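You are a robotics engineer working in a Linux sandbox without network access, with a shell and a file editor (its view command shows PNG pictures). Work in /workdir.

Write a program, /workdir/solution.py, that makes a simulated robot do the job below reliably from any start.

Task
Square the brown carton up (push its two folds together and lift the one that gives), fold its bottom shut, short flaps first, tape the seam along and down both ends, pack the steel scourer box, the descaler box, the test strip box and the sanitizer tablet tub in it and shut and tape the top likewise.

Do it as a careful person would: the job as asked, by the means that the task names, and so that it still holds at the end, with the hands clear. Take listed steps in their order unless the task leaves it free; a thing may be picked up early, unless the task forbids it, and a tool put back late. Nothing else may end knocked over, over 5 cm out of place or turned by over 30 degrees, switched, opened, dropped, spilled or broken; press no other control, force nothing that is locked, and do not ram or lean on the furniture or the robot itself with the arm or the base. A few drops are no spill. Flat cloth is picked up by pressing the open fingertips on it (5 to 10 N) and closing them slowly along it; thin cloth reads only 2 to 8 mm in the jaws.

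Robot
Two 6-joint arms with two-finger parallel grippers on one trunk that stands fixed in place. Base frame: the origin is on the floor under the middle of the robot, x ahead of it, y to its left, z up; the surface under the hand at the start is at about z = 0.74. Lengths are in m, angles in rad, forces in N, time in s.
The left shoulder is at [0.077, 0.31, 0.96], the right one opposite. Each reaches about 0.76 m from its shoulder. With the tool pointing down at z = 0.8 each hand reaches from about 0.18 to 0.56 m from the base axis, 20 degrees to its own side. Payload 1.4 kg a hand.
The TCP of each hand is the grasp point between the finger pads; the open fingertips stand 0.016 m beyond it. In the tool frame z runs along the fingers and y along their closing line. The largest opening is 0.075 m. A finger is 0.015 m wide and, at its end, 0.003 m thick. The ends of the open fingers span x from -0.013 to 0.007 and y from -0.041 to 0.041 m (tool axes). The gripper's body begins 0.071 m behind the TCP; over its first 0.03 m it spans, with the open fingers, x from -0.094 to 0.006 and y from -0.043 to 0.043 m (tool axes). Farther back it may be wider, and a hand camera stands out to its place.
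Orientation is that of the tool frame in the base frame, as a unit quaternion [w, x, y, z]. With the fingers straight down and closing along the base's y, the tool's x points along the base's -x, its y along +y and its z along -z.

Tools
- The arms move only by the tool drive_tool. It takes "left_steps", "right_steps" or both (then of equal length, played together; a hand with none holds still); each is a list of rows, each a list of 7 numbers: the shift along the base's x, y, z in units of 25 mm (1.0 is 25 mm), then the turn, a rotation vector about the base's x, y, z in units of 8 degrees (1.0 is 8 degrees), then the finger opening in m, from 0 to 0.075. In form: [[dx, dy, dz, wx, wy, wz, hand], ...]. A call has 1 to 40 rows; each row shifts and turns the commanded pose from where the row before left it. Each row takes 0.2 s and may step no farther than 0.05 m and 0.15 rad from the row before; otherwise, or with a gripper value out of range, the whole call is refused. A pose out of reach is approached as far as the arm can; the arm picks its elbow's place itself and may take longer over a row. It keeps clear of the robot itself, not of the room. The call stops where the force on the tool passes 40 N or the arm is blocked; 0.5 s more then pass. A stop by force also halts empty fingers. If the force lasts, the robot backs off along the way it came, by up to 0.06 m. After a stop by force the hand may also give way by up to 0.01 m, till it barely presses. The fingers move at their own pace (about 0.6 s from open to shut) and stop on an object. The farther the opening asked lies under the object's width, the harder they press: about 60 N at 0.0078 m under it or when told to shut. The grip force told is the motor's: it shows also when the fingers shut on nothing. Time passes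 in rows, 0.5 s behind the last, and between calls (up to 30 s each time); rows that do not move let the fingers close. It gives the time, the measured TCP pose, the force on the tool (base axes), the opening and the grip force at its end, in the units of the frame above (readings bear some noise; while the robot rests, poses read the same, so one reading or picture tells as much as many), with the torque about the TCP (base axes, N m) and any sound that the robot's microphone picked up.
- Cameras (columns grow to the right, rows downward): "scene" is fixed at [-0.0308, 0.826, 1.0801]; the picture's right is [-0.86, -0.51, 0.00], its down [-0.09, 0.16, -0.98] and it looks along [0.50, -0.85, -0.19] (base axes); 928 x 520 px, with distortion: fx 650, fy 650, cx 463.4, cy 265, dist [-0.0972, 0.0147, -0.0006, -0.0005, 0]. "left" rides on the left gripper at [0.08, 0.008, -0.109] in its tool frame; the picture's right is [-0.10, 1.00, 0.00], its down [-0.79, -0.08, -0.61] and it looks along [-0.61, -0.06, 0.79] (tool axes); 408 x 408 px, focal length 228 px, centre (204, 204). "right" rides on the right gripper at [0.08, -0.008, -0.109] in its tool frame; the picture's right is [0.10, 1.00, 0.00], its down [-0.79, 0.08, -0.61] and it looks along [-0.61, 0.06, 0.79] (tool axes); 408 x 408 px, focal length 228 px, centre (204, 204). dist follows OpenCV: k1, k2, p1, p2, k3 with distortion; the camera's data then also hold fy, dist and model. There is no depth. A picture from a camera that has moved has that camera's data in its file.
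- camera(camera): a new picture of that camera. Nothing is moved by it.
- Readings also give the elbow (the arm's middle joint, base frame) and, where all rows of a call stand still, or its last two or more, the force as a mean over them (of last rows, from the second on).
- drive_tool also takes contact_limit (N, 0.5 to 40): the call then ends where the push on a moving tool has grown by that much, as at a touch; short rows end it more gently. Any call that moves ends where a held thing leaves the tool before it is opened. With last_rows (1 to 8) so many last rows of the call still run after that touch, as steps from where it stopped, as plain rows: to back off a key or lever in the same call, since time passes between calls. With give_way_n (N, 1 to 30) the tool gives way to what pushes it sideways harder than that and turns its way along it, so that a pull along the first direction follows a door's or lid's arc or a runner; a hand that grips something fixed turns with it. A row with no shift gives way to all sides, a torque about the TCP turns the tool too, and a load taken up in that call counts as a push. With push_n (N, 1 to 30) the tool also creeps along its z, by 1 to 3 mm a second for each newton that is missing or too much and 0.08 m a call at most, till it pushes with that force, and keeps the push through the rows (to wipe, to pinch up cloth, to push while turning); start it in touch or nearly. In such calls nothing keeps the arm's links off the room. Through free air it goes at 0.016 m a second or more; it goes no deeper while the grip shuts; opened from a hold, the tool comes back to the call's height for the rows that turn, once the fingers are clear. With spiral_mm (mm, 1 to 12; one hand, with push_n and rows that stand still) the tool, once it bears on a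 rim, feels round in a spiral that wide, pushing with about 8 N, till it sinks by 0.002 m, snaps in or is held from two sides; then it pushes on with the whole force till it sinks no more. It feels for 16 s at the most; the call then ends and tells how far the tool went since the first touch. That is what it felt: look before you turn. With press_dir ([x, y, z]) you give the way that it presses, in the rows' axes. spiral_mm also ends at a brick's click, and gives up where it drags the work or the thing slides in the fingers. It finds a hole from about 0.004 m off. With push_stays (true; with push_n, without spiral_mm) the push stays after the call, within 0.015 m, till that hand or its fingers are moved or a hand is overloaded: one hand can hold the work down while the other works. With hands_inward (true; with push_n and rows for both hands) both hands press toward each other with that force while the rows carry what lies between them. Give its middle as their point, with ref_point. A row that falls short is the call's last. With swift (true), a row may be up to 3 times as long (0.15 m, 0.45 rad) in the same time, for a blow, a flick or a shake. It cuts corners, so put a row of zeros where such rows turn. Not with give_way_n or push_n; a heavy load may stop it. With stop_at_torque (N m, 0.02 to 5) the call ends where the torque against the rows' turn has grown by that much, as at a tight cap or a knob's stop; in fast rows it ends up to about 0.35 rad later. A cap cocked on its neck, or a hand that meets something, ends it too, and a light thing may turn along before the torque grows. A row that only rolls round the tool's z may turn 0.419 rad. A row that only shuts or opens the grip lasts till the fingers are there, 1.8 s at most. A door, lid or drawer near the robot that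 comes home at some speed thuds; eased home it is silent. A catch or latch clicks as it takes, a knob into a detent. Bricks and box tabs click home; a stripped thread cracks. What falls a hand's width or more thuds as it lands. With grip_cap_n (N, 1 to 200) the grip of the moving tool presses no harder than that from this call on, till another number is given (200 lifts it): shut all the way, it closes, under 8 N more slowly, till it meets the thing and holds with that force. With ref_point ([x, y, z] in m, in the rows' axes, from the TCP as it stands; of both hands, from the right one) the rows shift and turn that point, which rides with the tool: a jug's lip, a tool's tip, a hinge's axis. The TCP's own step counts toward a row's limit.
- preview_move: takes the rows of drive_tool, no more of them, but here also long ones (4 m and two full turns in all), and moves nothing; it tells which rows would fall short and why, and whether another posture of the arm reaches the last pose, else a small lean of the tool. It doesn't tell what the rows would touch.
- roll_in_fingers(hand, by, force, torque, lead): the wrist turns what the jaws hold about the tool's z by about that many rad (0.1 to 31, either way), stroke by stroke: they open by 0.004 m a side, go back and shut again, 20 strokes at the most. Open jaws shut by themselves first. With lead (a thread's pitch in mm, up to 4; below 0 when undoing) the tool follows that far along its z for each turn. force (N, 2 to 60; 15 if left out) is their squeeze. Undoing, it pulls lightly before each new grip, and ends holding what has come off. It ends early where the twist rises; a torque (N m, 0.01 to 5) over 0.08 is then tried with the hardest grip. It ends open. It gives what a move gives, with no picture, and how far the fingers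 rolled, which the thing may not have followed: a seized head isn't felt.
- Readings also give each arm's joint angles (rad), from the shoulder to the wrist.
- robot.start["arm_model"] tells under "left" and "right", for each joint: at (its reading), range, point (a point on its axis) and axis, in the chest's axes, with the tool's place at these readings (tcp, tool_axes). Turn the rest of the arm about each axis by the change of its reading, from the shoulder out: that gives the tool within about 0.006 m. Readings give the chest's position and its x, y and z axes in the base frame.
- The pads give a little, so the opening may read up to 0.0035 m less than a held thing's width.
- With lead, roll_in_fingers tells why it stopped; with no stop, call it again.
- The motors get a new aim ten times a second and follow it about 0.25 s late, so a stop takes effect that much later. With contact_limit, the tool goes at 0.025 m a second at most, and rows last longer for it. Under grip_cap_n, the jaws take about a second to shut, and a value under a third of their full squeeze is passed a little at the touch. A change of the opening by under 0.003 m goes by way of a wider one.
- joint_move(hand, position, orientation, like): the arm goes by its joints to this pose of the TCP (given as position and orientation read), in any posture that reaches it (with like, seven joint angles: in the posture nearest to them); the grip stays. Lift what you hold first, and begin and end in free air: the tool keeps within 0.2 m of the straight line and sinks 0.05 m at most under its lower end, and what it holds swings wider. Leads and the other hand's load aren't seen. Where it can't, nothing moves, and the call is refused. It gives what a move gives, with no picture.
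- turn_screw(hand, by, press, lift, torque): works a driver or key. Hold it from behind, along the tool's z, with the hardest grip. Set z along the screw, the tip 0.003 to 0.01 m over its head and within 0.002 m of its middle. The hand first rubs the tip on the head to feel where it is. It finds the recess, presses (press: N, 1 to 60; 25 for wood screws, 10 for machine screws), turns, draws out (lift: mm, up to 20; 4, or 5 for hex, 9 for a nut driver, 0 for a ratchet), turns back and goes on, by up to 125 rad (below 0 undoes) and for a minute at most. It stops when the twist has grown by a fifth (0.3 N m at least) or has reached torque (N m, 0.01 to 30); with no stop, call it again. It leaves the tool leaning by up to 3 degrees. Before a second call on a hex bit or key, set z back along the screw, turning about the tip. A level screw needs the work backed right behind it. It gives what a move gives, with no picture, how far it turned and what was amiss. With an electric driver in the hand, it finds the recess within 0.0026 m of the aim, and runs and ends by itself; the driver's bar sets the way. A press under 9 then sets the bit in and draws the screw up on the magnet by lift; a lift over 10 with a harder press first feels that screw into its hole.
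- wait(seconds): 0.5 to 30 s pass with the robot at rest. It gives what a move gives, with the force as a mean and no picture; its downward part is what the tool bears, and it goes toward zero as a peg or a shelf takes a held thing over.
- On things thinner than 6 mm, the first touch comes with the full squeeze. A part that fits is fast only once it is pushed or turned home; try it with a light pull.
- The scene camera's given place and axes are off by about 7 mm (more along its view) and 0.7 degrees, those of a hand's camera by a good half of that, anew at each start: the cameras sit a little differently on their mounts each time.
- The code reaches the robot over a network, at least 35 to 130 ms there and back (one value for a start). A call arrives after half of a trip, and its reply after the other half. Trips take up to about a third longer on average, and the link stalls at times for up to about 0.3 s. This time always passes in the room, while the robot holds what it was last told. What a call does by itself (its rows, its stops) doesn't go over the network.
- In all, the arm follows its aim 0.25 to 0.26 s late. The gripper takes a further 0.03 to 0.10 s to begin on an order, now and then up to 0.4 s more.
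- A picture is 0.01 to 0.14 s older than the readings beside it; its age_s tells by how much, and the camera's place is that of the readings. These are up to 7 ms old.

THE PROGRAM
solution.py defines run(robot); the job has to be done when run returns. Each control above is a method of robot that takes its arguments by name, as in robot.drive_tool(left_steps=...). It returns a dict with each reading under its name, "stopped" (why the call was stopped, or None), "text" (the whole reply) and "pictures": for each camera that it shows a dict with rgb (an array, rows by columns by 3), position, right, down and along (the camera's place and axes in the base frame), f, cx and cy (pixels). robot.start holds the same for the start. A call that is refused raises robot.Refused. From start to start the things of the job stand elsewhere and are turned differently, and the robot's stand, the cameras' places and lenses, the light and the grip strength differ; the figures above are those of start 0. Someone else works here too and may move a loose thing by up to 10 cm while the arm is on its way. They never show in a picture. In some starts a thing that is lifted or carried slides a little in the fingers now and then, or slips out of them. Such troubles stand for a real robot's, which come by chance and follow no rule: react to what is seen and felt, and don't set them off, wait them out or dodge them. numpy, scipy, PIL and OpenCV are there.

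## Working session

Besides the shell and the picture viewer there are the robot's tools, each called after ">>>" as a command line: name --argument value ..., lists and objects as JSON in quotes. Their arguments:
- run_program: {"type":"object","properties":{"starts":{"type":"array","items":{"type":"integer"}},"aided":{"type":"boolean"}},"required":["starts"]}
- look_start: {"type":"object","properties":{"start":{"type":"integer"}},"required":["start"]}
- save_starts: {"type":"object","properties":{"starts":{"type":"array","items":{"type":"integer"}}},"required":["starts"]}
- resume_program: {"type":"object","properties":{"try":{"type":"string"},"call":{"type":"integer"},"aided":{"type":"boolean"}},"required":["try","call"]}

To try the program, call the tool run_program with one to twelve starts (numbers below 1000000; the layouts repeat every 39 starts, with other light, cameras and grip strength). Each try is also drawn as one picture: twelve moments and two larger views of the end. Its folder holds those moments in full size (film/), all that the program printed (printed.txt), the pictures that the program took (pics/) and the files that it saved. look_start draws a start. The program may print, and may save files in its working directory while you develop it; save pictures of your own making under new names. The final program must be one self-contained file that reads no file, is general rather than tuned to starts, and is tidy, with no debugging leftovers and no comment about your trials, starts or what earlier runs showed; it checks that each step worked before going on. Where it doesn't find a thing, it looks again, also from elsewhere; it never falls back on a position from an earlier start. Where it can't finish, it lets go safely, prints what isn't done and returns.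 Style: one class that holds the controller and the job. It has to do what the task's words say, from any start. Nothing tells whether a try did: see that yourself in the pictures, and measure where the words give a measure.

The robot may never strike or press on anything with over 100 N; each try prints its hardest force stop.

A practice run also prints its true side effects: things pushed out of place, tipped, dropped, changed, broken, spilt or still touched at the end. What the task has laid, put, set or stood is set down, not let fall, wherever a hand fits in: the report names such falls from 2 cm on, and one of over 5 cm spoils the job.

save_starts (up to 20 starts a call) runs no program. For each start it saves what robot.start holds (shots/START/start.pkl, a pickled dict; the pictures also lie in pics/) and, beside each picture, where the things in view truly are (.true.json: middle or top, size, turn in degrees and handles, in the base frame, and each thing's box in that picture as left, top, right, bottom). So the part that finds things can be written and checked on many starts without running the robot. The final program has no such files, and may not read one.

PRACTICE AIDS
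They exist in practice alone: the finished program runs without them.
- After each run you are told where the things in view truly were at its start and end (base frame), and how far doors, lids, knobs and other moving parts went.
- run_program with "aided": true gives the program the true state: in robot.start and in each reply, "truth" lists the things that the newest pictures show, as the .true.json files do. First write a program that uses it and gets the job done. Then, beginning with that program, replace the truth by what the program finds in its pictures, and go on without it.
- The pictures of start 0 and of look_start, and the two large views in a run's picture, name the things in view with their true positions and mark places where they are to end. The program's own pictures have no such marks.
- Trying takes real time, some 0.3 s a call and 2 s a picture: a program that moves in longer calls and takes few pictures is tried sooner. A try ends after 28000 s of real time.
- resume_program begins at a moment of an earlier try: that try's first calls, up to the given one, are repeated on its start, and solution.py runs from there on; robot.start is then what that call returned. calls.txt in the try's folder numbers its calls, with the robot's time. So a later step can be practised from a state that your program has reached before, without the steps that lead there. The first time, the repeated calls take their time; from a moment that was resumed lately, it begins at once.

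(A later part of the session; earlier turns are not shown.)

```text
truly, parts that move: brown carton back bottom flap turns from 90 (shut) to 0 (open) degrees: 0 at the start, -10.6 to 90.4 on the way, 90 at the end; brown carton front bottom flap turns from 90 (shut) to 0 (open) degrees: 0 at the start, -1.5 to 90.5 on the way, 90 at the end; brown carton right bottom flap turns from 90 (shut) to 0 (open) degrees: -0 at the start, -0 to 155.5 on the way, 89.7 at the end; brown carton left bottom flap turns from 90 (shut) to 0 (open) degrees: 0 at the start, 0 to 165 on the way, 89.7 at the end; brown carton back wall turns from 90 (shut) to 0 (open) degrees: 178 at the start, 47.5 to 178 on the way, 92.3 at the end; brown carton right wall turns from 90 (shut) to 0 (open) degrees: 2 at the start, 2 to 132.5 on the way, 87.7 at the end; brown carton left wall turns from 90 (shut) to 0 (open) degrees: 2 at the start, 2 to 132.5 on the way, 87.7 at the end; brown carton back top flap turns from 90 (shut) to 0 (open) degrees: 0 at the start, -9.6 to 90.3 on the way, 90.1 at the end
Trouble: a move was stopped (stopped in row 1 (left hand): the arm was blocked; the commanded pose is now the measured one).
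The carton is packed, shut and taped.

start 57: the program ran to its end; ended at 1152 s after 523 calls; force stops 0; side effects: none; picture: runs/082_start57/film.png
truly, at the start (base frame, m): brown carton middle [0.44, -0.115, 0.742], turned -90.0 degrees; steel scourer box middle [0.305, 0.082, 0.762], turned -1.0 degrees; brown carton inside top [0.39, -0.115, 0.828], turned -90.0 degrees; descaler box middle [0.587, 0.142, 0.758], turned 5.0 degrees; test strip box middle [0.415, 0.061, 0.753], turned -17.0 degrees; sanitizer tablet tub middle [0.415, 0.14, 0.762], turned -43.0 degrees; brown carton back bottom flap middle [0.341, -0.285, 0.752], turned to 0.0 degrees (shut 90.0, open 0.0); brown carton front bottom flap middle [0.341, -0.115, 0.742], turned to 0.0 degrees (shut 90.0, open 0.0); brown carton left bottom flap middle [0.345, -0.08, 0.749], turned to 0.0 degrees (shut 90.0, open 0.0); brown carton back wall middle [0.44, -0.285, 0.752], turned to 178.0 degrees (shut 90.0, open 0.0); brown carton left wall middle [0.44, -0.08, 0.749], turned to 2.0 degrees (shut 90.0, open 0.0); brown carton back top flap middle [0.539, -0.285, 0.752], turned to 0.0 degrees (shut 90.0, open 0.0); brown carton front top flap middle [0.539, -0.115, 0.742], turned to 0.0 degrees (shut 90.0, open 0.0); brown carton left top flap middle [0.535, -0.08, 0.749], turned to 0.0 degrees (shut 90.0, open 0.0); blue tea towel middle [0.432, 0.352, 0.764], its own corners [[0.37, 0.448, 0.742], [0.388, 0.317, 0.741], [0.412, 0.25, 0.742], [0.568, 0.431, 0.742]], 27% lying open; red tape gun middle [0.449, -0.49, 0.769], turned 0.0 degrees
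truly, at the end (base frame, m): brown carton middle [0.461, -0.168, 0.797], turned -74.0 degrees; brown carton right top flap middle [0.399, -0.27, 0.845], turned to 95.0 degrees (shut 90.0, open 0.0); brown carton right wall middle [0.411, -0.311, 0.797], turned to 88.0 degrees (shut 90.0, open 0.0); brown carton back top flap middle [0.337, -0.208, 0.853], turned to 90.3 degrees (shut 90.0, open 0.0); red tape gun middle [0.445, -0.497, 0.769], turned -1.0 degrees; brown carton front top flap middle [0.42, -0.179, 0.853], turned to 90.3 degrees (shut 90.0, open 0.0); blue tea towel middle [0.432, 0.352, 0.764], its own corners [[0.37, 0.448, 0.742], [0.388, 0.317, 0.741], [0.412, 0.25, 0.742], [0.568, 0.431, 0.742]], 27% lying open; brown carton back wall middle [0.296, -0.22, 0.797], turned to 92.0 degrees (shut 90.0, open 0.0); brown carton left top flap middle [0.358, -0.118, 0.848], turned to 91.0 degrees (shut 90.0, open 0.0)
truly, parts that move: brown carton back bottom flap turns from 90 (shut) to 0 (open) degrees: 0 at the start, -11.2 to 90.4 on the way, 90 at the end; brown carton front bottom flap turns from 90 (shut) to 0 (open) degrees: 0 at the start, 0 to 90.6 on the way, 90 at the end; brown carton left bottom flap turns from 90 (shut) to 0 (open) degrees: 0 at the start, 0 to 167.3 on the way, 89.7 at the end; brown carton back wall turns from 90 (shut) to 0 (open) degrees: 178 at the start, 45 to 178 on the way, 92 at the end; brown carton left wall turns from 90 (shut) to 0 (open) degrees: 2 at the start, 2 to 135 on the way, 88 at the end; brown carton back top flap turns from 90 (shut) to 0 (open) degrees: 0 at the start, -12.8 to 90.4 on the way, 90.3 at the end; brown carton front top flap turns from 90 (shut) to 0 (open) degrees: 0 at the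 start, 0 to 90.3 on the way, 90.3 at the end; brown carton left top flap turns from 90 (shut) to 0 (open) degrees: 0 at the start, 0 to 150.9 on the way, 91 at the end
The carton is packed, shut and taped.

start 58: the program ran to its end; ended at 1349 s after 629 calls; force stops 0; side effects: none; picture: runs/082_start58/film.png
truly, at the start (base frame, m): brown carton middle [0.409, -0.07, 0.742], turned -70.0 degrees; steel scourer box middle [0.315, 0.126, 0.762], turned -169.0 degrees; brown carton inside top [0.363, -0.087, 0.828], turned -70.0 degrees; descaler box middle [0.445, 0.158, 0.758], turned -52.0 degrees; test strip box middle [0.546, 0.154, 0.753], turned 81.0 degrees; sanitizer tablet tub middle [0.647, 0.135, 0.762], turned 1.0 degrees; brown carton left bottom flap middle [0.308, -0.07, 0.749], turned to 0.0 degrees (shut 90.0, open 0.0); brown carton front bottom flap middle [0.316, -0.104, 0.742], turned to 0.0 degrees (shut 90.0, open 0.0); brown carton left wall middle [0.397, -0.037, 0.749], turned to 2.0 degrees (shut 90.0, open 0.0); brown carton back bottom flap middle [0.374, -0.264, 0.752], turned to 0.0 degrees (shut 90.0, open 0.0); brown carton back wall middle [0.467, -0.23, 0.752], turned to 178.0 degrees (shut 90.0, open 0.0); brown carton right bottom flap middle [0.39, -0.295, 0.745], turned to -0.0 degrees (shut 90.0, open 0.0); brown carton left top flap middle [0.486, -0.005, 0.749], turned to 0.0 degrees (shut 90.0, open 0.0); brown carton front top flap middle [0.502, -0.036, 0.742], turned to 0.0 degrees (shut 90.0, open 0.0); brown carton back top flap middle [0.56, -0.196, 0.752], turned to 0.0 degrees (shut 90.0, open 0.0); brown carton right top flap middle [0.568, -0.23, 0.745], turned to -0.0 degrees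 (shut 90.0, open 0.0)
truly, at the end (base frame, m): brown carton middle [0.472, -0.167, 0.797], turned -75.0 degrees; brown carton right top flap middle [0.408, -0.269, 0.847], turned to 92.2 degrees (shut 90.0, open 0.0); brown carton right wall middle [0.421, -0.31, 0.797], turned to 87.8 degrees (shut 90.0, open 0.0); brown carton back top flap middle [0.348, -0.206, 0.853], turned to 90.3 degrees (shut 90.0, open 0.0); blue tea towel middle [0.432, 0.402, 0.764], its own corners [[0.37, 0.498, 0.742], [0.388, 0.367, 0.741], [0.412, 0.3, 0.742], [0.568, 0.481, 0.742]], 27% lying open; red tape gun middle [0.447, -0.422, 0.769], turned -10.0 degrees; brown carton front top flap middle [0.431, -0.178, 0.853], turned to 90.2 degrees (shut 90.0, open 0.0); brown carton back wall middle [0.306, -0.218, 0.797], turned to 92.2 degrees (shut 90.0, open 0.0); brown carton left top flap middle [0.37, -0.116, 0.848], turned to 91.1 degrees (shut 90.0, open 0.0); brown carton back bottom flap middle [0.348, -0.206, 0.742], turned to 90.0 degrees (shut 90.0, open 0.0)
truly, parts that move: brown carton left bottom flap turns from 90 (shut) to 0 (open) degrees: 0 at the start, 0 to 168.3 on the way, 89.7 at the end; brown carton front bottom flap turns from 90 (shut) to 0 (open) degrees: 0 at the start, -1.5 to 90.5 on the way, 90 at the end; brown carton left wall turns from 90 (shut) to 0 (open) degrees: 2 at the start, 2 to 135 on the way, 87.8 at the end; brown carton back bottom flap turns from 90 (shut) to 0 (open) degrees: 0 at the start, -10.4 to 90.4 on the way, 90 at the end; brown carton back wall turns from 90 (shut) to 0 (open) degrees: 178 at the start, 45 to 178 on the way, 92.2 at the end; brown carton right bottom flap turns from 90 (shut) to 0 (open) degrees: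 -0 at the start, -0 to 154.2 on the way, 89.7 at the end; brown carton left top flap turns from 90 (shut) to 0 (open) degrees: 0 at the start, 0 to 150.9 on the way, 91.1 at the end; brown carton front top flap turns from 90 (shut) to 0 (open) degrees: 0 at the start, -1.4 to 90.3 on the way, 90.2 at the end
Trouble: a move was stopped (stopped in row 24 (right hand): the held thing left the tool; the commanded pose is now the measured one).
Trouble: a move was stopped (stopped in row 2 (right hand): the held thing left the tool; the commanded pose is now the measured one).
Trouble: a move was stopped (stopped in row 4 (right hand): the held thing left the tool; the commanded pose is now the measured one).
The carton is packed, shut and taped.

start 60: the program ran to its end; ended at 1262 s after 586 calls; force stops 0; side effects: none; picture: runs/082_start60/film.png
truly, at the start (base frame, m): brown carton middle [0.41, -0.066, 0.742], turned -76.0 degrees; steel scourer box middle [0.291, 0.142, 0.762], turned 23.0 degrees; brown carton inside top [0.362, -0.078, 0.828], turned -76.0 degrees; descaler box middle [0.396, 0.151, 0.758], turned 98.0 degrees; test strip box middle [0.496, 0.153, 0.753], turned -51.0 degrees; sanitizer tablet tub middle [0.629, 0.13, 0.762], turned -74.0 degrees; brown carton front bottom flap middle [0.314, -0.09, 0.742], turned to 0.0 degrees (shut 90.0, open 0.0); brown carton left bottom flap middle [0.309, -0.055, 0.749], turned to 0.0 degrees (shut 90.0, open 0.0); brown carton left wall middle [0.401, -0.032, 0.749], turned to 2.0 degrees (shut 90.0, open 0.0); brown carton back bottom flap middle [0.355, -0.255, 0.752], turned to 0.0 degrees (shut 90.0, open 0.0); brown carton back wall middle [0.451, -0.231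, 0.752], turned to 178.0 degrees (shut 90.0, open 0.0); brown carton right bottom flap middle [0.367, -0.288, 0.745], turned to -0.0 degrees (shut 90.0, open 0.0); blue tea towel middle [0.382, 0.402, 0.764], its own corners [[0.32, 0.498, 0.742], [0.338, 0.367, 0.741], [0.362, 0.3, 0.742], [0.518, 0.481, 0.742]], 27% lying open; brown carton left top flap middle [0.494, -0.009, 0.749], turned to 0.0 degrees (shut 90.0, open 0.0); brown carton right wall middle [0.459, -0.265, 0.745], turned to 2.0 degrees (shut 90.0, open 0.0); brown carton front top flap middle [0.506, -0.043, 0.742], turned to 0.0 degrees (shut 90.0, open 0.0)
truly, at the end (base frame, m): brown carton middle [0.487, -0.16, 0.797], turned -75.0 degrees; brown carton right top flap middle [0.423, -0.262, 0.845], turned to 94.9 degrees (shut 90.0, open 0.0); blue tea towel middle [0.382, 0.402, 0.764], its own corners [[0.32, 0.498, 0.742], [0.338, 0.367, 0.741], [0.362, 0.3, 0.742], [0.518, 0.481, 0.742]], 27% lying open; brown carton right wall middle [0.436, -0.303, 0.797], turned to 87.7 degrees (shut 90.0, open 0.0); brown carton back top flap middle [0.363, -0.2, 0.853], turned to 90.2 degrees (shut 90.0, open 0.0); red tape gun middle [0.45, -0.414, 0.769], turned -10.0 degrees; brown carton front top flap middle [0.445, -0.171, 0.853], turned to 90.3 degrees (shut 90.0, open 0.0); brown carton back wall middle [0.321, -0.212, 0.797], turned to 92.3 degrees (shut 90.0, open 0.0); brown carton left top flap middle [0.385, -0.109, 0.848], turned to 91.1 degrees (shut 90.0, open 0.0); brown carton back bottom flap middle [0.363, -0.2, 0.742], turned to 90.0 degrees (shut 90.0, open 0.0)
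truly, parts that move: brown carton front bottom flap turns from 90 (shut) to 0 (open) degrees: 0 at the start, -1.5 to 90.5 on the way, 90 at the end; brown carton left bottom flap turns from 90 (shut) to 0 (open) degrees: 0 at the start, 0 to 166.8 on the way, 89.7 at the end; brown carton left wall turns from 90 (shut) to 0 (open) degrees: 2 at the start, 2 to 135 on the way, 87.7 at the end; brown carton back bottom flap turns from 90 (shut) to 0 (open) degrees: 0 at the start, -14.4 to 90.4 on the way, 90 at the end; brown carton back wall turns from 90 (shut) to 0 (open) degrees: 178 at the start, 45 to 178 on the way, 92.3 at the end; brown carton right bottom flap turns from 90 (shut) to 0 (open) degrees: -0 at the start, -0 to 157 on the way, 89.7 at the end; brown carton left top flap turns from 90 (shut) to 0 (open) degrees: 0 at the start, 0 to 150.9 on the way, 91.1 at the end; brown carton right wall turns from 90 (shut) to 0 (open) degrees: 2 at the start, 2 to 135 on the way, 87.7 at the end
Trouble: a move was stopped (stopped in row 25 (right hand): the held thing left the tool; the commanded pose is now the measured one).
Trouble: tape is missing on the seam.
The carton is packed, shut and taped.

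start 62: the program ran to its end; ended at 394 s after 203 calls; force stops 0; side effects: carton front bottom is still touched; picture: runs/082_start62/film.png
truly, at the start (base frame, m): brown carton middle [0.363, -0.136, 0.742], turned -79.0 degrees; steel scourer box middle [0.319, 0.073, 0.762], turned 4.0 degrees; brown carton inside top [0.315, -0.145, 0.828], turned -79.0 degrees; descaler box middle [0.52, 0.099, 0.758], turned -98.0 degrees; test strip box middle [0.418, 0.117, 0.753], turned -83.0 degrees; sanitizer tablet tub middle [0.61, 0.065, 0.762], turned 38.0 degrees; brown carton back wall middle [0.396, -0.302, 0.752], turned to 178.0 degrees (shut 90.0, open 0.0); brown carton front bottom flap middle [0.266, -0.155, 0.742], turned to 0.0 degrees (shut 90.0, open 0.0); brown carton back bottom flap middle [0.299, -0.321, 0.752], turned to 0.0 degrees (shut 90.0, open 0.0); brown carton left wall middle [0.356, -0.101, 0.749], turned to 2.0 degrees (shut 90.0, open 0.0); brown carton left bottom flap middle [0.263, -0.12, 0.749], turned to 0.0 degrees (shut 90.0, open 0.0); brown carton right wall middle [0.403, -0.337, 0.745], turned to 2.0 degrees (shut 90.0, open 0.0); brown carton right bottom flap middle [0.31, -0.355, 0.745], turned to -0.0 degrees (shut 90.0, open 0.0); brown carton front top flap middle [0.46, -0.116, 0.742], turned to 0.0 degrees (shut 90.0, open 0.0); brown carton back top flap middle [0.493, -0.283, 0.752], turned to 0.0 degrees (shut 90.0, open 0.0); brown carton left top flap middle [0.45, -0.083, 0.749], turned to 0.0 degrees (shut 90.0, open 0.0)
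truly, at the end (base frame, m): brown carton inside top [0.259, 0.038, 0.864], turned -79.0 degrees; descaler box middle [0.52, 0.099, 0.758], turned -98.0 degrees; sanitizer tablet tub middle [0.61, 0.065, 0.762], turned 38.0 degrees; blue tea towel middle [0.432, 0.352, 0.764], its own corners [[0.37, 0.448, 0.742], [0.388, 0.317, 0.741], [0.412, 0.25, 0.742], [0.568, 0.431, 0.742]], 27% lying open; red tape gun middle [0.489, -0.479, 0.769], turned 6.0 degrees; brown carton left top flap middle [0.4, 0.112, 0.841], turned to 0.1 degrees (shut 90.0, open 0.0); brown carton left wall middle [0.308, 0.099, 0.826], turned to 16.1 degrees (shut 90.0, open 0.0); brown carton front top flap middle [0.414, 0.084, 0.806], turned to 0.7 degrees (shut 90.0, open 0.0)
truly, parts that move: brown carton back wall turns from 90 (shut) to 0 (open) degrees: 178 at the start, 117.7 to 178 on the way, 163.9 at the end; brown carton front bottom flap turns from 90 (shut) to 0 (open) degrees: 0 at the start, -1.6 to 0.5 on the way, -1.6 at the end; brown carton back bottom flap turns from 90 (shut) to 0 (open) degrees: 0 at the start, 0 to 0 on the way, 0 at the end; brown carton left wall turns from 90 (shut) to 0 (open) degrees: 2 at the start, 2 to 62.3 on the way, 16.1 at the end; brown carton left bottom flap turns from 90 (shut) to 0 (open) degrees: 0 at the start, 0 to 1.5 on the way, 1.4 at the end; brown carton right wall turns from 90 (shut) to 0 (open) degrees: 2 at the start, 2 to 62.3 on the way, 16.1 at the end; brown carton right bottom flap turns from 90 (shut) to 0 (open) degrees: -0 at the start, -0 to 0.8 on the way, 0.7 at the end; brown carton front top flap turns from 90 (shut) to 0 (open) degrees: 0 at the start, 0 to 0.7 on the way, 0.7 at the end
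Trouble: the fold does not give.
Trouble: a move was stopped (stopped in row 11 (left hand): the arm was blocked (hand on something outside); the commanded pose is now the measured one).
Trouble: a move was stopped (stopped in row 5 (left hand): the arm was blocked (hand on something outside); the commanded pose is now the measured one).
Giving up: the carton cannot be made out. Not done: squaring the carton up; turning its bottom up; folding its bottom shut; taping its bottom; standing it upright; packing it; folding its top shut; taping its top; putting the tape gun back.

start 63: the program ran to its end; ended at 1226 s after 529 calls; force stops 0; side effects: none; picture: runs/082_start63/film.png
truly, at the start (base frame, m): brown carton middle [0.368, -0.06, 0.742], turned -88.0 degrees; steel scourer box middle [0.238, 0.128, 0.762], turned -89.0 degrees; brown carton inside top [0.318, -0.062, 0.828], turned -88.0 degrees; descaler box middle [0.408, 0.131, 0.758], turned -108.0 degrees; test strip box middle [0.307, 0.239, 0.753], turned -42.0 degrees; sanitizer tablet tub middle [0.516, 0.139, 0.762], turned -122.0 degrees; brown carton front bottom flap middle [0.269, -0.064, 0.742], turned to 0.0 degrees (shut 90.0, open 0.0); brown carton left bottom flap middle [0.271, -0.029, 0.749], turned to 0.0 degrees (shut 90.0, open 0.0); brown carton left wall middle [0.366, -0.025, 0.749], turned to 2.0 degrees (shut 90.0, open 0.0); brown carton back bottom flap middle [0.275, -0.234, 0.752], turned to 0.0 degrees (shut 90.0, open 0.0); brown carton back wall middle [0.374, -0.23, 0.752], turned to 178.0 degrees (shut 90.0, open 0.0); brown carton front top flap middle [0.466, -0.056, 0.742], turned to 0.0 degrees (shut 90.0, open 0.0); brown carton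 left top flap middle [0.461, -0.021, 0.749], turned to 0.0 degrees (shut 90.0, open 0.0); brown carton right bottom flap middle [0.281, -0.269, 0.745], turned to -0.0 degrees (shut 90.0, open 0.0); brown carton right wall middle [0.375, -0.265, 0.745], turned to 2.0 degrees (shut 90.0, open 0.0); brown carton back top flap middle [0.473, -0.226, 0.752], turned to 0.0 degrees (shut 90.0, open 0.0)
truly, at the end (base frame, m): brown carton middle [0.469, -0.076, 0.797], turned -73.0 degrees; red tape gun middle [0.386, -0.418, 0.769], turned -2.0 degrees; blue tea towel middle [0.382, 0.402, 0.764], its own corners [[0.32, 0.498, 0.742], [0.337, 0.367, 0.741], [0.362, 0.301, 0.742], [0.518, 0.482, 0.742]], 27% lying open; brown carton right top flap middle [0.409, -0.18, 0.845], turned to 95.0 degrees (shut 90.0, open 0.0); brown carton right wall middle [0.423, -0.221, 0.797], turned to 87.7 degrees (shut 90.0, open 0.0); brown carton back top flap middle [0.346, -0.121, 0.853], turned to 90.1 degrees (shut 90.0, open 0.0); brown carton back wall middle [0.305, -0.133, 0.797], turned to 92.3 degrees (shut 90.0, open 0.0); brown carton front top flap middle [0.428, -0.089, 0.853], turned to 90.3 degrees (shut 90.0, open 0.0)
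truly, parts that move: brown carton front bottom flap turns from 90 (shut) to 0 (open) degrees: 0 at the start, -1.4 to 90.5 on the way, 90 at the end; brown carton left bottom flap turns from 90 (shut) to 0 (open) degrees: 0 at the start, 0 to 167.4 on the way, 89.7 at the end; brown carton left wall turns from 90 (shut) to 0 (open) degrees: 2 at the start, 2 to 135 on the way, 87.7 at the end; brown carton back bottom flap turns from 90 (shut) to 0 (open) degrees: 0 at the start, -12.1 to 90.4 on the way, 90 at the end; brown carton back wall turns from 90 (shut) to 0 (open) degrees: 178 at the start, 45 to 178 on the way, 92.3 at the end; brown carton front top flap turns from 90 (shut) to 0 (open) degrees: 0 at the start, 0 to 90.3 on the way, 90.3 at the end; brown carton left top flap turns from 90 (shut) to 0 (open) degrees: 0 at the start, 0 to 150.9 on the way, 91 at the end; brown carton right bottom flap turns from 90 (shut) to 0 (open) degrees: -0 at the start, -0 to 158.5 on the way, 89.7 at the end
The carton is packed, shut and taped.

start 65: the program ran to its end; ended at 1220 s after 535 calls; force stops 0; side effects: none; picture: runs/082_start65/film.png
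truly, at the start (base frame, m): brown carton middle [0.39, -0.165, 0.742], turned -90.0 degrees; steel scourer box middle [0.269, 0.087, 0.762], turned 118.0 degrees; brown carton inside top [0.34, -0.165, 0.828], turned -90.0 degrees; descaler box middle [0.452, 0.06, 0.758], turned -88.0 degrees; test strip box middle [0.606, 0.015, 0.753], turned 98.0 degrees; sanitizer tablet tub middle [0.532, 0.042, 0.762], turned 27.0 degrees; brown carton left wall middle [0.39, -0.13, 0.749], turned to 2.0 degrees (shut 90.0, open 0.0); brown carton left bottom flap middle [0.295, -0.13, 0.749], turned to 0.0 degrees (shut 90.0, open 0.0); brown carton front bottom flap middle [0.291, -0.165, 0.742], turned to 0.0 degrees (shut 90.0, open 0.0); brown carton left top flap middle [0.485, -0.13, 0.749], turned to 0.0 degrees (shut 90.0, open 0.0); brown carton front top flap middle [0.489, -0.165, 0.742], turned to 0.0 degrees (shut 90.0, open 0.0); brown carton back wall middle [0.39, -0.335, 0.752], turned to 178.0 degrees (shut 90.0, open 0.0); brown carton back bottom flap middle [0.291, -0.335, 0.752], turned to 0.0 degrees (shut 90.0, open 0.0); brown carton back top flap middle [0.489, -0.335, 0.752], turned to 0.0 degrees (shut 90.0, open 0.0); blue tea towel middle [0.382, 0.302, 0.764], its own corners [[0.32, 0.398, 0.742], [0.338, 0.267, 0.741], [0.362, 0.2, 0.742], [0.518, 0.381, 0.742]], 27% lying open; red tape gun middle [0.399, -0.54, 0.769], turned 0.0 degrees
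truly, at the end (base frame, m): brown carton middle [0.477, -0.168, 0.797], turned -71.0 degrees; brown carton right top flap middle [0.42, -0.274, 0.846], turned to 94.0 degrees (shut 90.0, open 0.0); brown carton back top flap middle [0.356, -0.217, 0.853], turned to 90.2 degrees (shut 90.0, open 0.0); brown carton right wall middle [0.435, -0.315, 0.797], turned to 87.7 degrees (shut 90.0, open 0.0); red tape gun middle [0.391, -0.542, 0.769], turned -1.0 degrees; brown carton front top flap middle [0.436, -0.182, 0.853], turned to 90.3 degrees (shut 90.0, open 0.0); blue tea towel middle [0.382, 0.302, 0.764], its own corners [[0.32, 0.398, 0.742], [0.338, 0.267, 0.741], [0.362, 0.2, 0.742], [0.518, 0.381, 0.742]], 27% lying open; brown carton back wall middle [0.315, -0.23, 0.797], turned to 92.3 degrees (shut 90.0, open 0.0); brown carton left top flap middle [0.372, -0.124, 0.848], turned to 91.2 degrees (shut 90.0, open 0.0)
truly, parts that move: brown carton left wall turns from 90 (shut) to 0 (open) degrees: 2 at the start, 2 to 135 on the way, 87.7 at the end; brown carton left bottom flap turns from 90 (shut) to 0 (open) degrees: 0 at the start, 0 to 168.4 on the way, 89.7 at the end; brown carton front bottom flap turns from 90 (shut) to 0 (open) degrees: 0 at the start, -1.5 to 90.5 on the way, 90 at the end; brown carton left top flap turns from 90 (shut) to 0 (open) degrees: 0 at the start, 0 to 151 on the way, 91.2 at the end; brown carton front top flap turns from 90 (shut) to 0 (open) degrees: 0 at the start, -0.3 to 90.3 on the way, 90.3 at the end; brown carton back wall turns from 90 (shut) to 0 (open) degrees: 178 at the start, 45 to 178 on the way, 92.3 at the end; brown carton back bottom flap turns from 90 (shut) to 0 (open) degrees: 0 at the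 start, -13.1 to 90.4 on the way, 90 at the end; brown carton back top flap turns from 90 (shut) to 0 (open) degrees: 0 at the start, -11.4 to 90.4 on the way, 90.2 at the end
Trouble: the test strip box is not where it was.
The carton is packed, shut and taped.
```

```bash
cd /workdir; cp solution.py solution_082.py; ls runs/082_start62/film runs/082_start47/film; grep -c . runs/082_start62/calls.txt; awk '{printf "%s:%s:%s ", $1,int($2),substr($4,1,1)}' runs/082_start62/calls.txt | cut -c1-1500; ls runs/082_start62/pics | grep png | tr '\n' ' '; sed -n 1,110p src/d_fold.py
```

```text
runs/082_start47/film:
00_0s.png
01_41s.png
02_77s.png
03_112s.png
04_167s.png
05_249s.png
06_391s.png
07_547s.png
08_715s.png
09_836s.png
10_978s.png
11_1104s.png

runs/082_start62/film:
00_0s.png
01_22s.png
02_42s.png
03_69s.png
04_98s.png
05_116s.png
06_150s.png
07_179s.png
08_224s.png
09_280s.png
10_331s.png
11_394s.png
203
1:5:d 2:11:d 3:11:c 4:16:d 5:16:c 6:22:d 7:22:c 8:25:d 9:25:c 10:29:d 11:29:c 12:32:d 13:36:d 14:36:c 15:41:d 16:42:c 17:47:d 18:47:c 19:50:d 20:50:c 21:54:d 22:54:c 23:64:d 24:67:d 25:67:c 26:69:d 27:70:d 28:71:d 29:72:d 30:74:d 31:77:d 32:79:d 33:80:d 34:82:d 35:84:d 36:90:d 37:90:c 38:90:c 39:97:d 40:99:d 41:100:d 42:101:d 43:103:d 44:104:d 45:105:d 46:106:d 47:107:d 48:107:d 49:109:d 50:111:d 51:116:d 52:119:d 53:125:d 54:126:d 55:127:d 56:128:d 57:129:d 58:130:d 59:131:d 60:132:d 61:133:d 62:135:d 63:137:d 64:141:d 65:147:d 66:148:d 67:149:d 68:150:d 69:151:d 70:153:d 71:154:d 72:157:d 73:161:d 74:166:d 75:168:d 76:169:d 77:170:d 78:170:d 79:171:d 80:172:d 81:173:d 82:175:d 83:176:d 84:178:d 85:179:d 86:180:d 87:180:d 88:181:d 89:182:d 90:183:d 91:185:d 92:186:d 93:188:d 94:189:d 95:190:j 96:192:d 97:193:j 98:195:d 99:201:d 100:201:c 101:202:c 102:210:d 103:212:d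 104:213:d 105:215:d 106:216:d 107:217:d 108:218:d 109:219:d 110:220:d 111:220:d 112:222:d 113:223:d 114:225:d 115:226:d 116:227:d 117:228:d 118:229:d 119:229:d 120:230:d 121:232:d 122:234:d 123:237:d 124:238:j 125:239:j 126:239:d 127:240:j 128:243:d 129:244:j 130:246:d 131:252:d 132:252:c 133:252:c 134:259:d 135:261:d 136:262:d 137:264:d 138:265:d 139:266:d 140:267:d 141:269:d 142:270:d 143:273:d 144:277:d 145:279:d 146:280:d 147:282:d 148:283:j 149:284:j 150:286:d 151:287:j 152:288:j 153:290:d 154:291:j 155:292:j 156:292:d 157:293:j 158:296:d 159:297:j 160:299:d 161:304:d 162:305:c 163:305:c 164:312:d 165:314:d
000_left.png 000_right.png 000_scene.png 005_right.png 008_right.png 011_right.png 013_right.png 016_right.png 020_left.png 023_left.png 026_left.png 028_left.png 031_left.png 035_right.png 051_left.png 052_right.png 127_left.png 128_right.png 163_left.png 164_right.png 196_left.png 197_right.png 220_left.png 221_right.png 223_left.png 224_right.png 230_right.png 240_right.png 
    # ------------------------------------------------------------------ the carton

    def model(self, **changes):
        return carton_model(**{**self.carton, **changes})

    def note_carton(self, **changes):
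        """Keep the carton's state, and a block round it for the arms to keep clear of."""
        self.carton.update(changes)
        axes = rz(self.carton['yaw'])
        corners = self.model().reshape(-1, 3) @ axes
        self.obstacles['carton'] = [block(axes @ (corners.max(0) + corners.min(0)) / 2, np.ptp(corners, axis=0), axes)]

    def carton_axes(self):
        """The middle of the walls, the direction along the long walls to the right, and the one away from the robot."""
        return self.model()[::3].mean((0, 1)), heading(self.carton['yaw']), heading(self.carton['yaw'] + np.pi / 2)

    def carton_pose(self):
        return np.array([self.carton[key] for key in ('x', 'y', 'yaw')])

    def outward(self, hand, point):
        return unit((point - arm_base(hand)) * [1, 1, 0])

    def spot(self, usual):
        return self.free_spot((0.26, 0.28), usual, np.array([0.04, 0.05, 0.15]))

    def shift_ahead(self):
        """How far the flat carton is to go ahead: clear of the platform, and on to the work spot where nothing is in its way."""
        things, least = self.slabs('table', 'platform', 'carton'), max(0, PLATFORM[..., 0].max() + 0.02 - self.model()[..., 0].min())

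        def room(shift):
            there = self.model() + [shift, 0, 0]
            return min(gaps(there.reshape(-1, 3), things).min(), gaps(things.reshape(-1, 3), there).min())

        shifts = np.arange(WORK_SPOT[0] - self.model()[0, :, 0].mean(), max(least, 0.01), -0.005)
        return next((shift for shift in shifts if room(shift) > min(0.015, room(0) - 0.002)), least)

    def plan_squaring(self, shift, flat, nudge):
        """A left fingertip stands against the left fold, and the outer right one takes the right fold round. Items may give way by `nudge`.

        It sits in the notch of that fold if the carton is flat, or else just under it.
        Before that the two move the carton ahead by `shift`. The left one is lifted for it: pushed along the table, it would jam.
        """
        middle, u, v = self.carton_axes()
        start = max(self.carton['corner'], rad(2))
        #        angle, whether shifted, most push along the rising wall, height on the left
        stages = ((0, 0, 6, 0), (0, 0, 5, 0.004), (0, 1, 5, 0.004), (0, 1, 6, 0), *((angle, 1, 20, 0) for angle in (0, 7, 12, 22, 35, 50, 60)),
                  (68, 1, 7, 0.02), *((angle, 1, 7, 0.032) for angle in (78, 92, 103, 113, 123, 131)), *((angle, 1, 2, 0) for angle in (120, 107, 95)))
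        pushes = (rad([7, 12, 22, 35, 50]), [19, 17, 13, 9, 7]) if flat else (rad([35, 55]), [4, 0])
        model = functools.cache(self.model)
        items = [block(p + size[2] / 2 * UP, size - nudge * np.array([2, 2, 0]), rz(yaw)) for p, yaw, size in self.items.values()]

        def plan(along, away, *lean):
            paths = dict(left=[], right=[])
            for angle, shifted, most, height in stages:
                t = max(rad(angle), start)
                fold = np.array([middle[0] + shifted * shift, middle[1], TABLE]) - (LENGTH + WIDTH * np.cos(start)) / 2 * u
                wall, way = np.cos(t) * u + np.sin(t) * UP, np.cos(t) * UP - np.sin(t) * u
                force = (0.6 + 1.5 * min(t, 1)) * min(1, most / 7) * way - min(most, np.interp(t, *pushes)) * wall
                x, y, _ = fold + (LENGTH * u + WIDTH * wall) / 2
                leans = (*blend(lean[:6], np.interp(angle, [60, 80], [0, 1])), *blend(lean[6:], min(t / rad(90), 1)), 20 if flat else 30)
                R = [np.c_[v, -u, UP] @ rz(rad(swing)) @ rx(rad(over)) @ ry(-rad(tilt)) @ DOWN for swing, tilt, over in np.reshape(leans, (2, 3))]
                left = dict(p=fold + along * v + height * UP - 0.003 * u, R=R[0], w=0, at=TIP, avoid=np.r_[model(x=x, y=y, corner=t), items],
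                            F=-0.9 * (force @ u) * u - 4 * (height == 0) * UP)
                if angle > 60:
                    left['p'] += height / np.tan(t) * u
                inset = 0.004 * (wall + u) if flat else 0.014 * wall + (BOARD + 0.008 * max(0, np.cos(t))) * way
                right = dict(p=fold + along * v + LENGTH * u + WIDTH * wall + 0.004 * UP - inset, R=R[1], w=OPEN, at=OUTER_TIP, F=force, avoid=items)
                if not paths['left']:
                    for hand, to, out in (('left', left, -0.006 * u), ('right', right, (0.024 if flat else 0.04) * u)):
                        paths[hand] = [dict(to, p=to['p'] + out + lift * UP, F=np.zeros(3)) for lift in (0.05, 0.003)]
                if angle > 92:
                    left.update(p=fold + away * v - 0.17 * u + 0.09 * UP, F=np.zeros(3))
                paths['left'].append(left)
                paths['right'].append(right)
            return paths

        x, worst = self.choose(plan, [0, -0.03, 0, 13, -31, 0, 18, -40] + [0, 5] * 2, [0.012, 0.03, 5, 22, 3, 15, 16, 8] + [8, 12] * 2,
                               but=['carton', *ITEMS], tries=4)
        return plan(*x), worst

    def clear_fold(self, shift):
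        """Drag the item that is nearest to the carton's left fold out of the left hand's way."""
        middle, u, _ = self.carton_axes()
        fold = np.r_[middle[:2], TABLE + 0.01] - (LENGTH + WIDTH * np.cos(self.carton['corner'])) / 2 * u
        spots = np.array([fold + [ahead, 0, 0] - beside * u for ahead in (0, shift / 2, shift) for beside in (0.005, 0.025)])

        def room(name):
            return gaps(spots, np.array(self.obstacles[name])).min()

        nearest = min(self.items, key=room)
        if room(nearest) < 0.04:
            self.drag_off(nearest, lambda: room(nearest) > 0.045)
            self.find_carton()

    def seat_fingertips(self, paths, k, u, height):
        """Push the folds lightly together as at waypoint k, and shift the paths to where they are felt; tells whether they are."""
        notch = np.r_[paths['right'][k]['p'][:2], height]
        self.move(0.005, right=dict(p=notch + 0.012 * u, at=OUTER_TIP))
        self.settle('right', within=0.0007)
        self.move(0.004, right=dict(p=notch - 0.008 * u, at=OUTER_TIP))
        self.move(left=dict(F=paths['left'][k]['F'] * [0.7, 0.7, 1], at=TIP), right=dict(F=-6 * u, at=OUTER_TIP))
        found = {hand: self.pose(hand, path[k]['at'])[0] - path[k]['p'] for hand, path in paths.items()}
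        if (found['right'] - found['left']) @ u < -0.013:
            return False
        for hand, path in paths.items():
            for to in path:
                to['p'] = to['p'] + found[hand]
        return True
```

View /workdir/runs/082_start62/film.png

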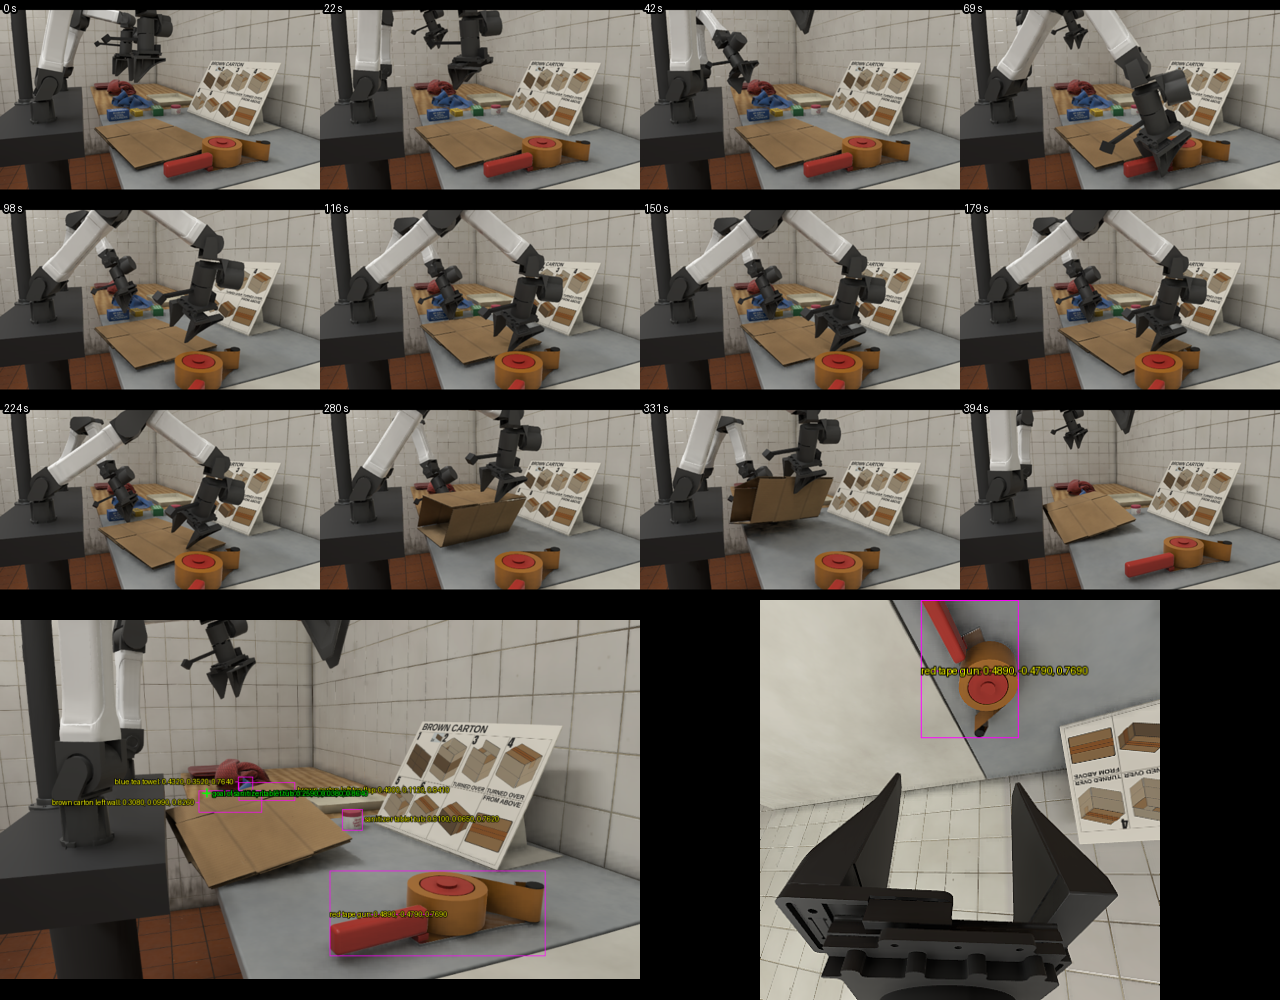

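```bash
cd /workdir; python3 - <<'E'
import cv2,numpy as np,glob,json
S=[47,48,49,50,52,55,57,58,60,63,65]
ims=[]
for s in S:
    im=cv2.imread(sorted(glob.glob(f'runs/082_start{s}/film/11_*.png'))[0]); im=cv2.resize(im,(512,320)); cv2.putText(im,str(s),(5,40),0,1,(0,255,0),2); ims.append(im)
ims.append(0*ims[0])
cv2.imwrite('tmp/v.png',np.vstack([np.hstack(ims[k:k+3]) for k in range(0,12,3)]))
E
sed -n 110,165p src/d_fold.py; ls runs/082_start47/pics | grep png | tr '\n' ' '
```

```text
    def press_open(self, paths, k):
        """Feel for the notch of the flat carton's right fold, and push the folds together until it gives."""
        _, u, _ = self.carton_axes()
        self.move(left=dict(F=-4 * UP, at=TIP))
        self.move(0.005, right=dict(p=np.r_[paths['right'][1]['p'][:2], TABLE - 0.006], at=OUTER_TIP))
        height = np.clip(self.pose('right', OUTER_TIP)[0][2], TABLE - 0.007, TABLE + 0.007) + 0.013
        for _ in range(5):
            if self.seat_fingertips(paths, k, u, height):
                self.follow(paths, k + 1, 8, step=0.005)
                self.follow(paths, 8, 11, step=0.008)
                span = np.subtract(*[(read('right', OUTER_TIP)[0] - read('left', TIP)[0]) @ u for read in (self.pose, self.aimed)])
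                if abs(span) < 0.012:
                    return
                self.follow({hand: path[9:4:-1] for hand, path in paths.items()}, step=0.01)
                k, height = 5, height + 0.0015 * np.sign(span)
            else:
                height -= 0.002
            self.move(0.008, left=dict(F=-4 * UP, at=TIP), right=dict(p=paths['right'][k]['p'] + 0.015 * u, F=np.zeros(3), at=OUTER_TIP))
        raise Failed('the fold does not give')

    def square_up(self):
        """Push the folds together, lift the one that gives and bend it well past square, since the card springs back."""
        flat = self.carton['corner'] < rad(7)
        for nudge in (0, 0, 0, 0.005, 0.012, 0.019):
            shift = self.shift_ahead() if flat else 0
            paths, worst = self.plan_squaring(shift, flat, nudge)
            if worst < 0.6 + 20 * nudge:
                break
            if not nudge:
                self.attempt(self.clear_fold, shift)
        else:
            raise Failed('there is no room for the fingers at the folds')
        middle, u, _ = self.carton_axes()
        self.approach(paths)
        self.follow(paths, 1, 2, step=0.008)
        if flat:
            self.press_open(paths, 2 if shift > 0.003 else 5)
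        else:
            self.follow(paths, 5, 11, step=0.008)
        for k in range(11, 20):
            self.persist(paths, k, step=0.01)
        self.reply = self.robot.wait(seconds=8)
        self.follow(paths, 20)
        self.move(0.008, right=dict(p=paths['right'][-1]['p'] + 0.015 * u + 0.035 * UP, F=np.zeros(3), at=OUTER_TIP))
        x, y, _ = middle + [shift, 0, 0] - WIDTH * np.cos(self.carton['corner']) / 2 * u
        self.note_carton(x=x, y=y, corner=rad(90))

    def plan_standing_up(self):
        """The left hand's way with the upper near flap, its worst shortfall, and the carton's pose at the end.

        The carton comes to the work spot from the right: dragged to the right, it would sag back toward flat.
        """
        self.park('right')
        roll, first, last = self.carton['roll'], self.carton_pose(), self.spot(WORK_SPOT)
        #        share of the way, tilt, lift, offset to the right
```

View /workdir/tmp/v.png

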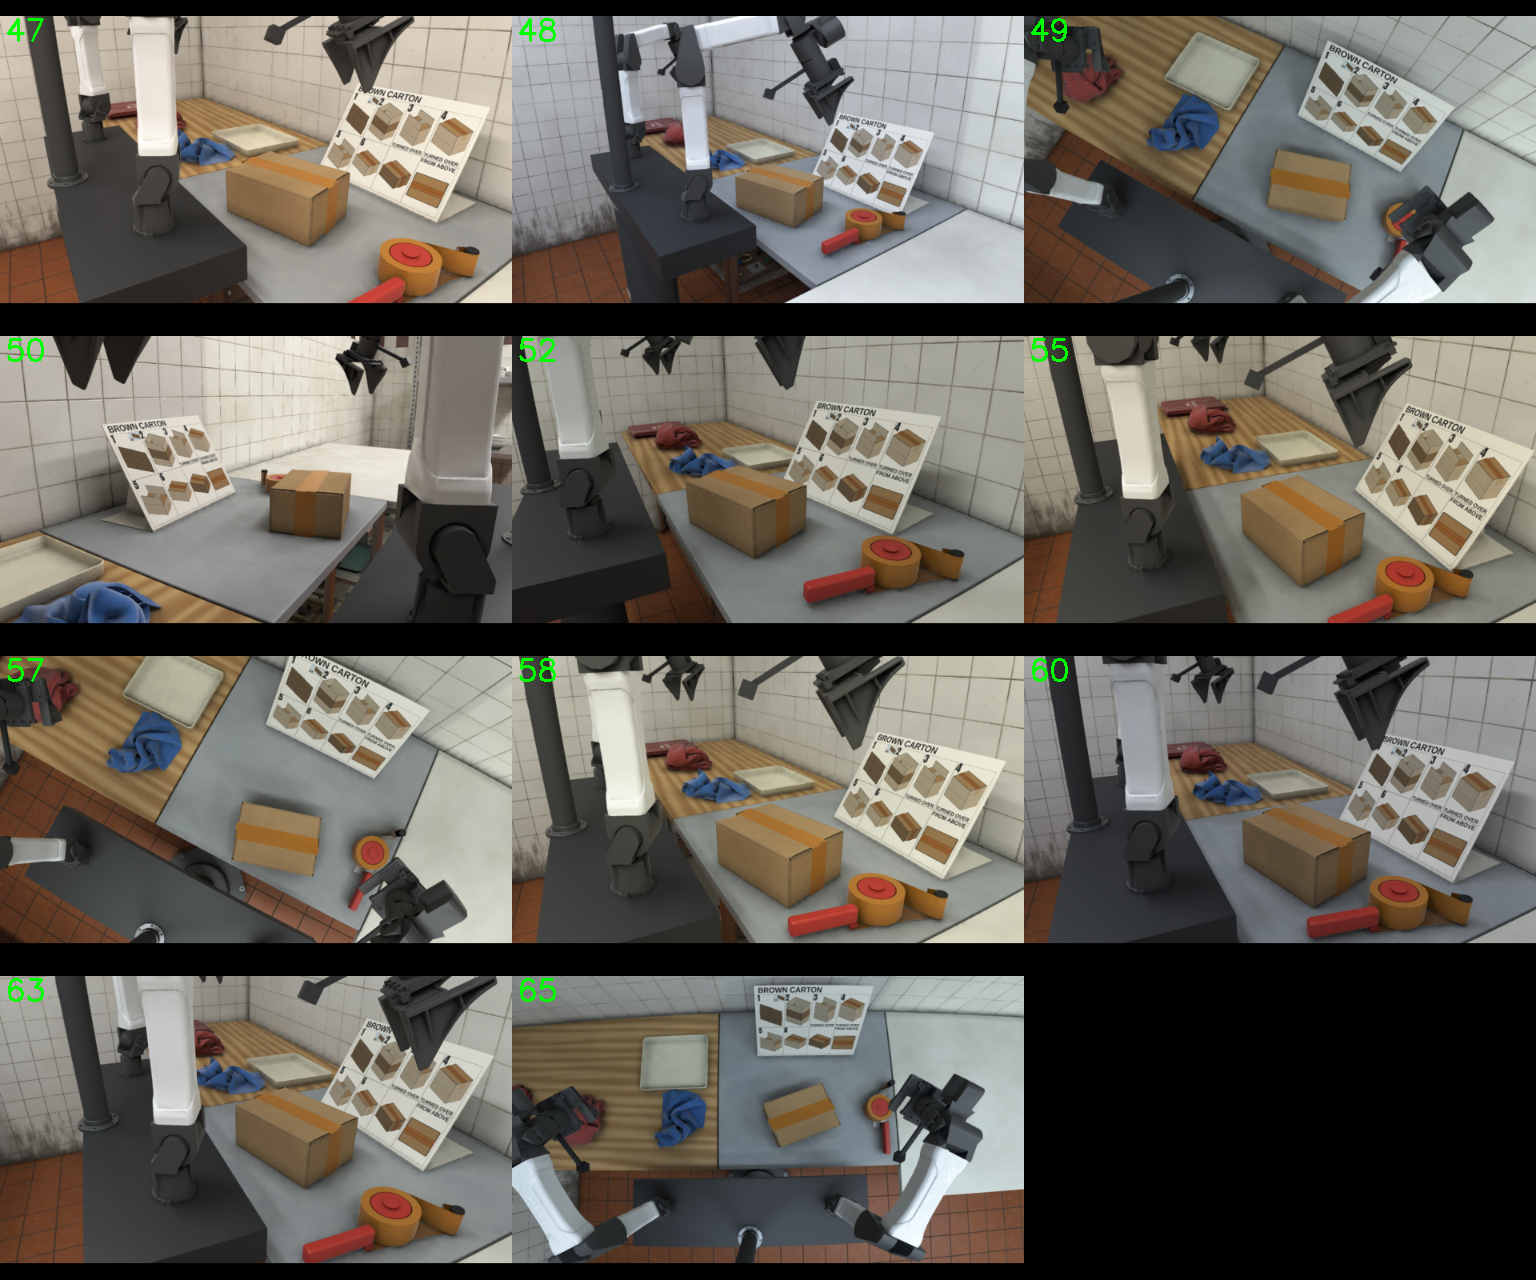

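```bash
cd /workdir; python3 - <<'E'
import cv2,numpy as np,glob,json
fs=sorted(glob.glob('runs/082_start62/film/*.png'))[4:11]
ims=[cv2.resize(cv2.imread(f)[130:380,130:530],(640,400),interpolation=cv2.INTER_CUBIC) for f in fs[1:]]
P=[cv2.resize(cv2.imread(f'runs/082_start62/pics/{n}.png')[::-1,::-1],(320,320)) for n in ('051_left','052_right','127_left','128_right','163_left','164_right','196_left','197_right')]
cv2.imwrite('tmp/v.png',np.vstack([np.hstack(ims[k:k+2]) for k in range(0,6,2)]+[np.hstack(P[:4]),np.hstack(P[4:])]))
E
for r in runs/07[46]_start*; do echo "$r $(grep -A70 '== 2' $r/log.txt | sed '/== 3/,$d' | grep -c 'seat ') $(grep -A70 '== 2' $r/log.txt | sed '/== 3/,$d' | grep 'seat \|press_open 8' | sed 's/^ *[0-9]* //; s/press_open 8 11/P/; s/seat //' | tr '\n' '|' | cut -c1-420)"; done; sed -n 52,57p src/z_dev.py
```

```text
runs/074_start0 0 P l [0, -2, 1] r [-4, -3, -5]|
runs/074_start1 0 P l [-3, 1, 0] r [0, 0, -7]|
runs/074_start10 0 P l [-4, -1, 1] r [-4, -1, -6]|
runs/074_start15 0 P l [1, -1, 1] r [-3, -4, -4]|
runs/074_start20 0 P l [2, 1, 1] r [-4, 3, -7]|
runs/074_start22 0 P l [-1, 2, 1] r [-5, -3, -6]|
runs/074_start23 0 P l [-3, 1, 0] r [0, -2, -5]|
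runs/074_start27 0 P l [0, -7, 2] r [3, -6, -3]|
runs/074_start3 0 P l [-2, -4, 3] r [-3, -3, -3]|
runs/074_start4 0 P l [23, -39, 17] r [-21, 56, -6]|
runs/074_start6 0 P l [0, -2, 2] r [-1, -2, -4]|
runs/074_start7 0 P l [2, -2, 1] r [-1, -5, -6]|
runs/076_start40 0 P l [-2, 0, 1] r [1, -1, -6]|
runs/076_start41 0 P l [-2, -1, 2] r [-8, -1, -3]|
runs/076_start43 0 P l [-1, 0, 1] r [-6, -2, -5]|
runs/076_start44 0 P l [-1, -3, 1] r [-5, -4, -8]|
runs/076_start53 0 P l [-2, 0, -2] r [14, -18, -4]|P l [0, -2, 0] r [-1, -25, -13]|P l [-25, -37, 0] r [5, 38, -2]|P l [3, 3, 0] r [5, -15, -6]|P l [1, 0, 0] r [-3, -17, -8]|P l [2, 1, 1] r [-3, -16, -7]|P l [0, 0, 0] r [0, -18, -7]|P l [0, -1, 0] r [-1, -19, -7]|
runs/076_start56 0 P l [-3, -1, 0] r [-1, -2, -5]|
runs/076_start59 0 P l [2, 2, 0] r [-4, 3, -7]|
runs/076_start64 0 P l [1, -1, -2] r [-1, -4, -3]|
runs/076_start68 0 P l [3, 2, 1] r [-1, 3, -6]|
runs/076_start71 0 P l [-1, 1, 2] r [-4, -2, -5]|
runs/076_start74 0 P l [-2, 2, 0] r [-3, 1, -2]|
runs/076_start75 0 P l [-4, 1, 0] r [1, 0, -7]|
    def seat_fingertips(s, paths, k, u, height):
        was = {h: p[k]['p'] for h, p in paths.items()}; ok = CartonJob.seat_fingertips(s, paths, k, u, height); ax = np.c_[u, np.cross(UP, u), UP]
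        if not s.dry: s.note('seat', ok, 'h', A(height - TABLE), *[x for h, p in paths.items() for x in (h[0], (s.pose(h, p[k]['at'])[0] - was[h]) @ ax)], 'z', A(s.pose('right', OUTER_TIP)[0][2] - height))
        if s.hover and not s.dry: s.look('right'); s.robot.camera(camera='scene')
        return ok
    def approach(s, paths):
```

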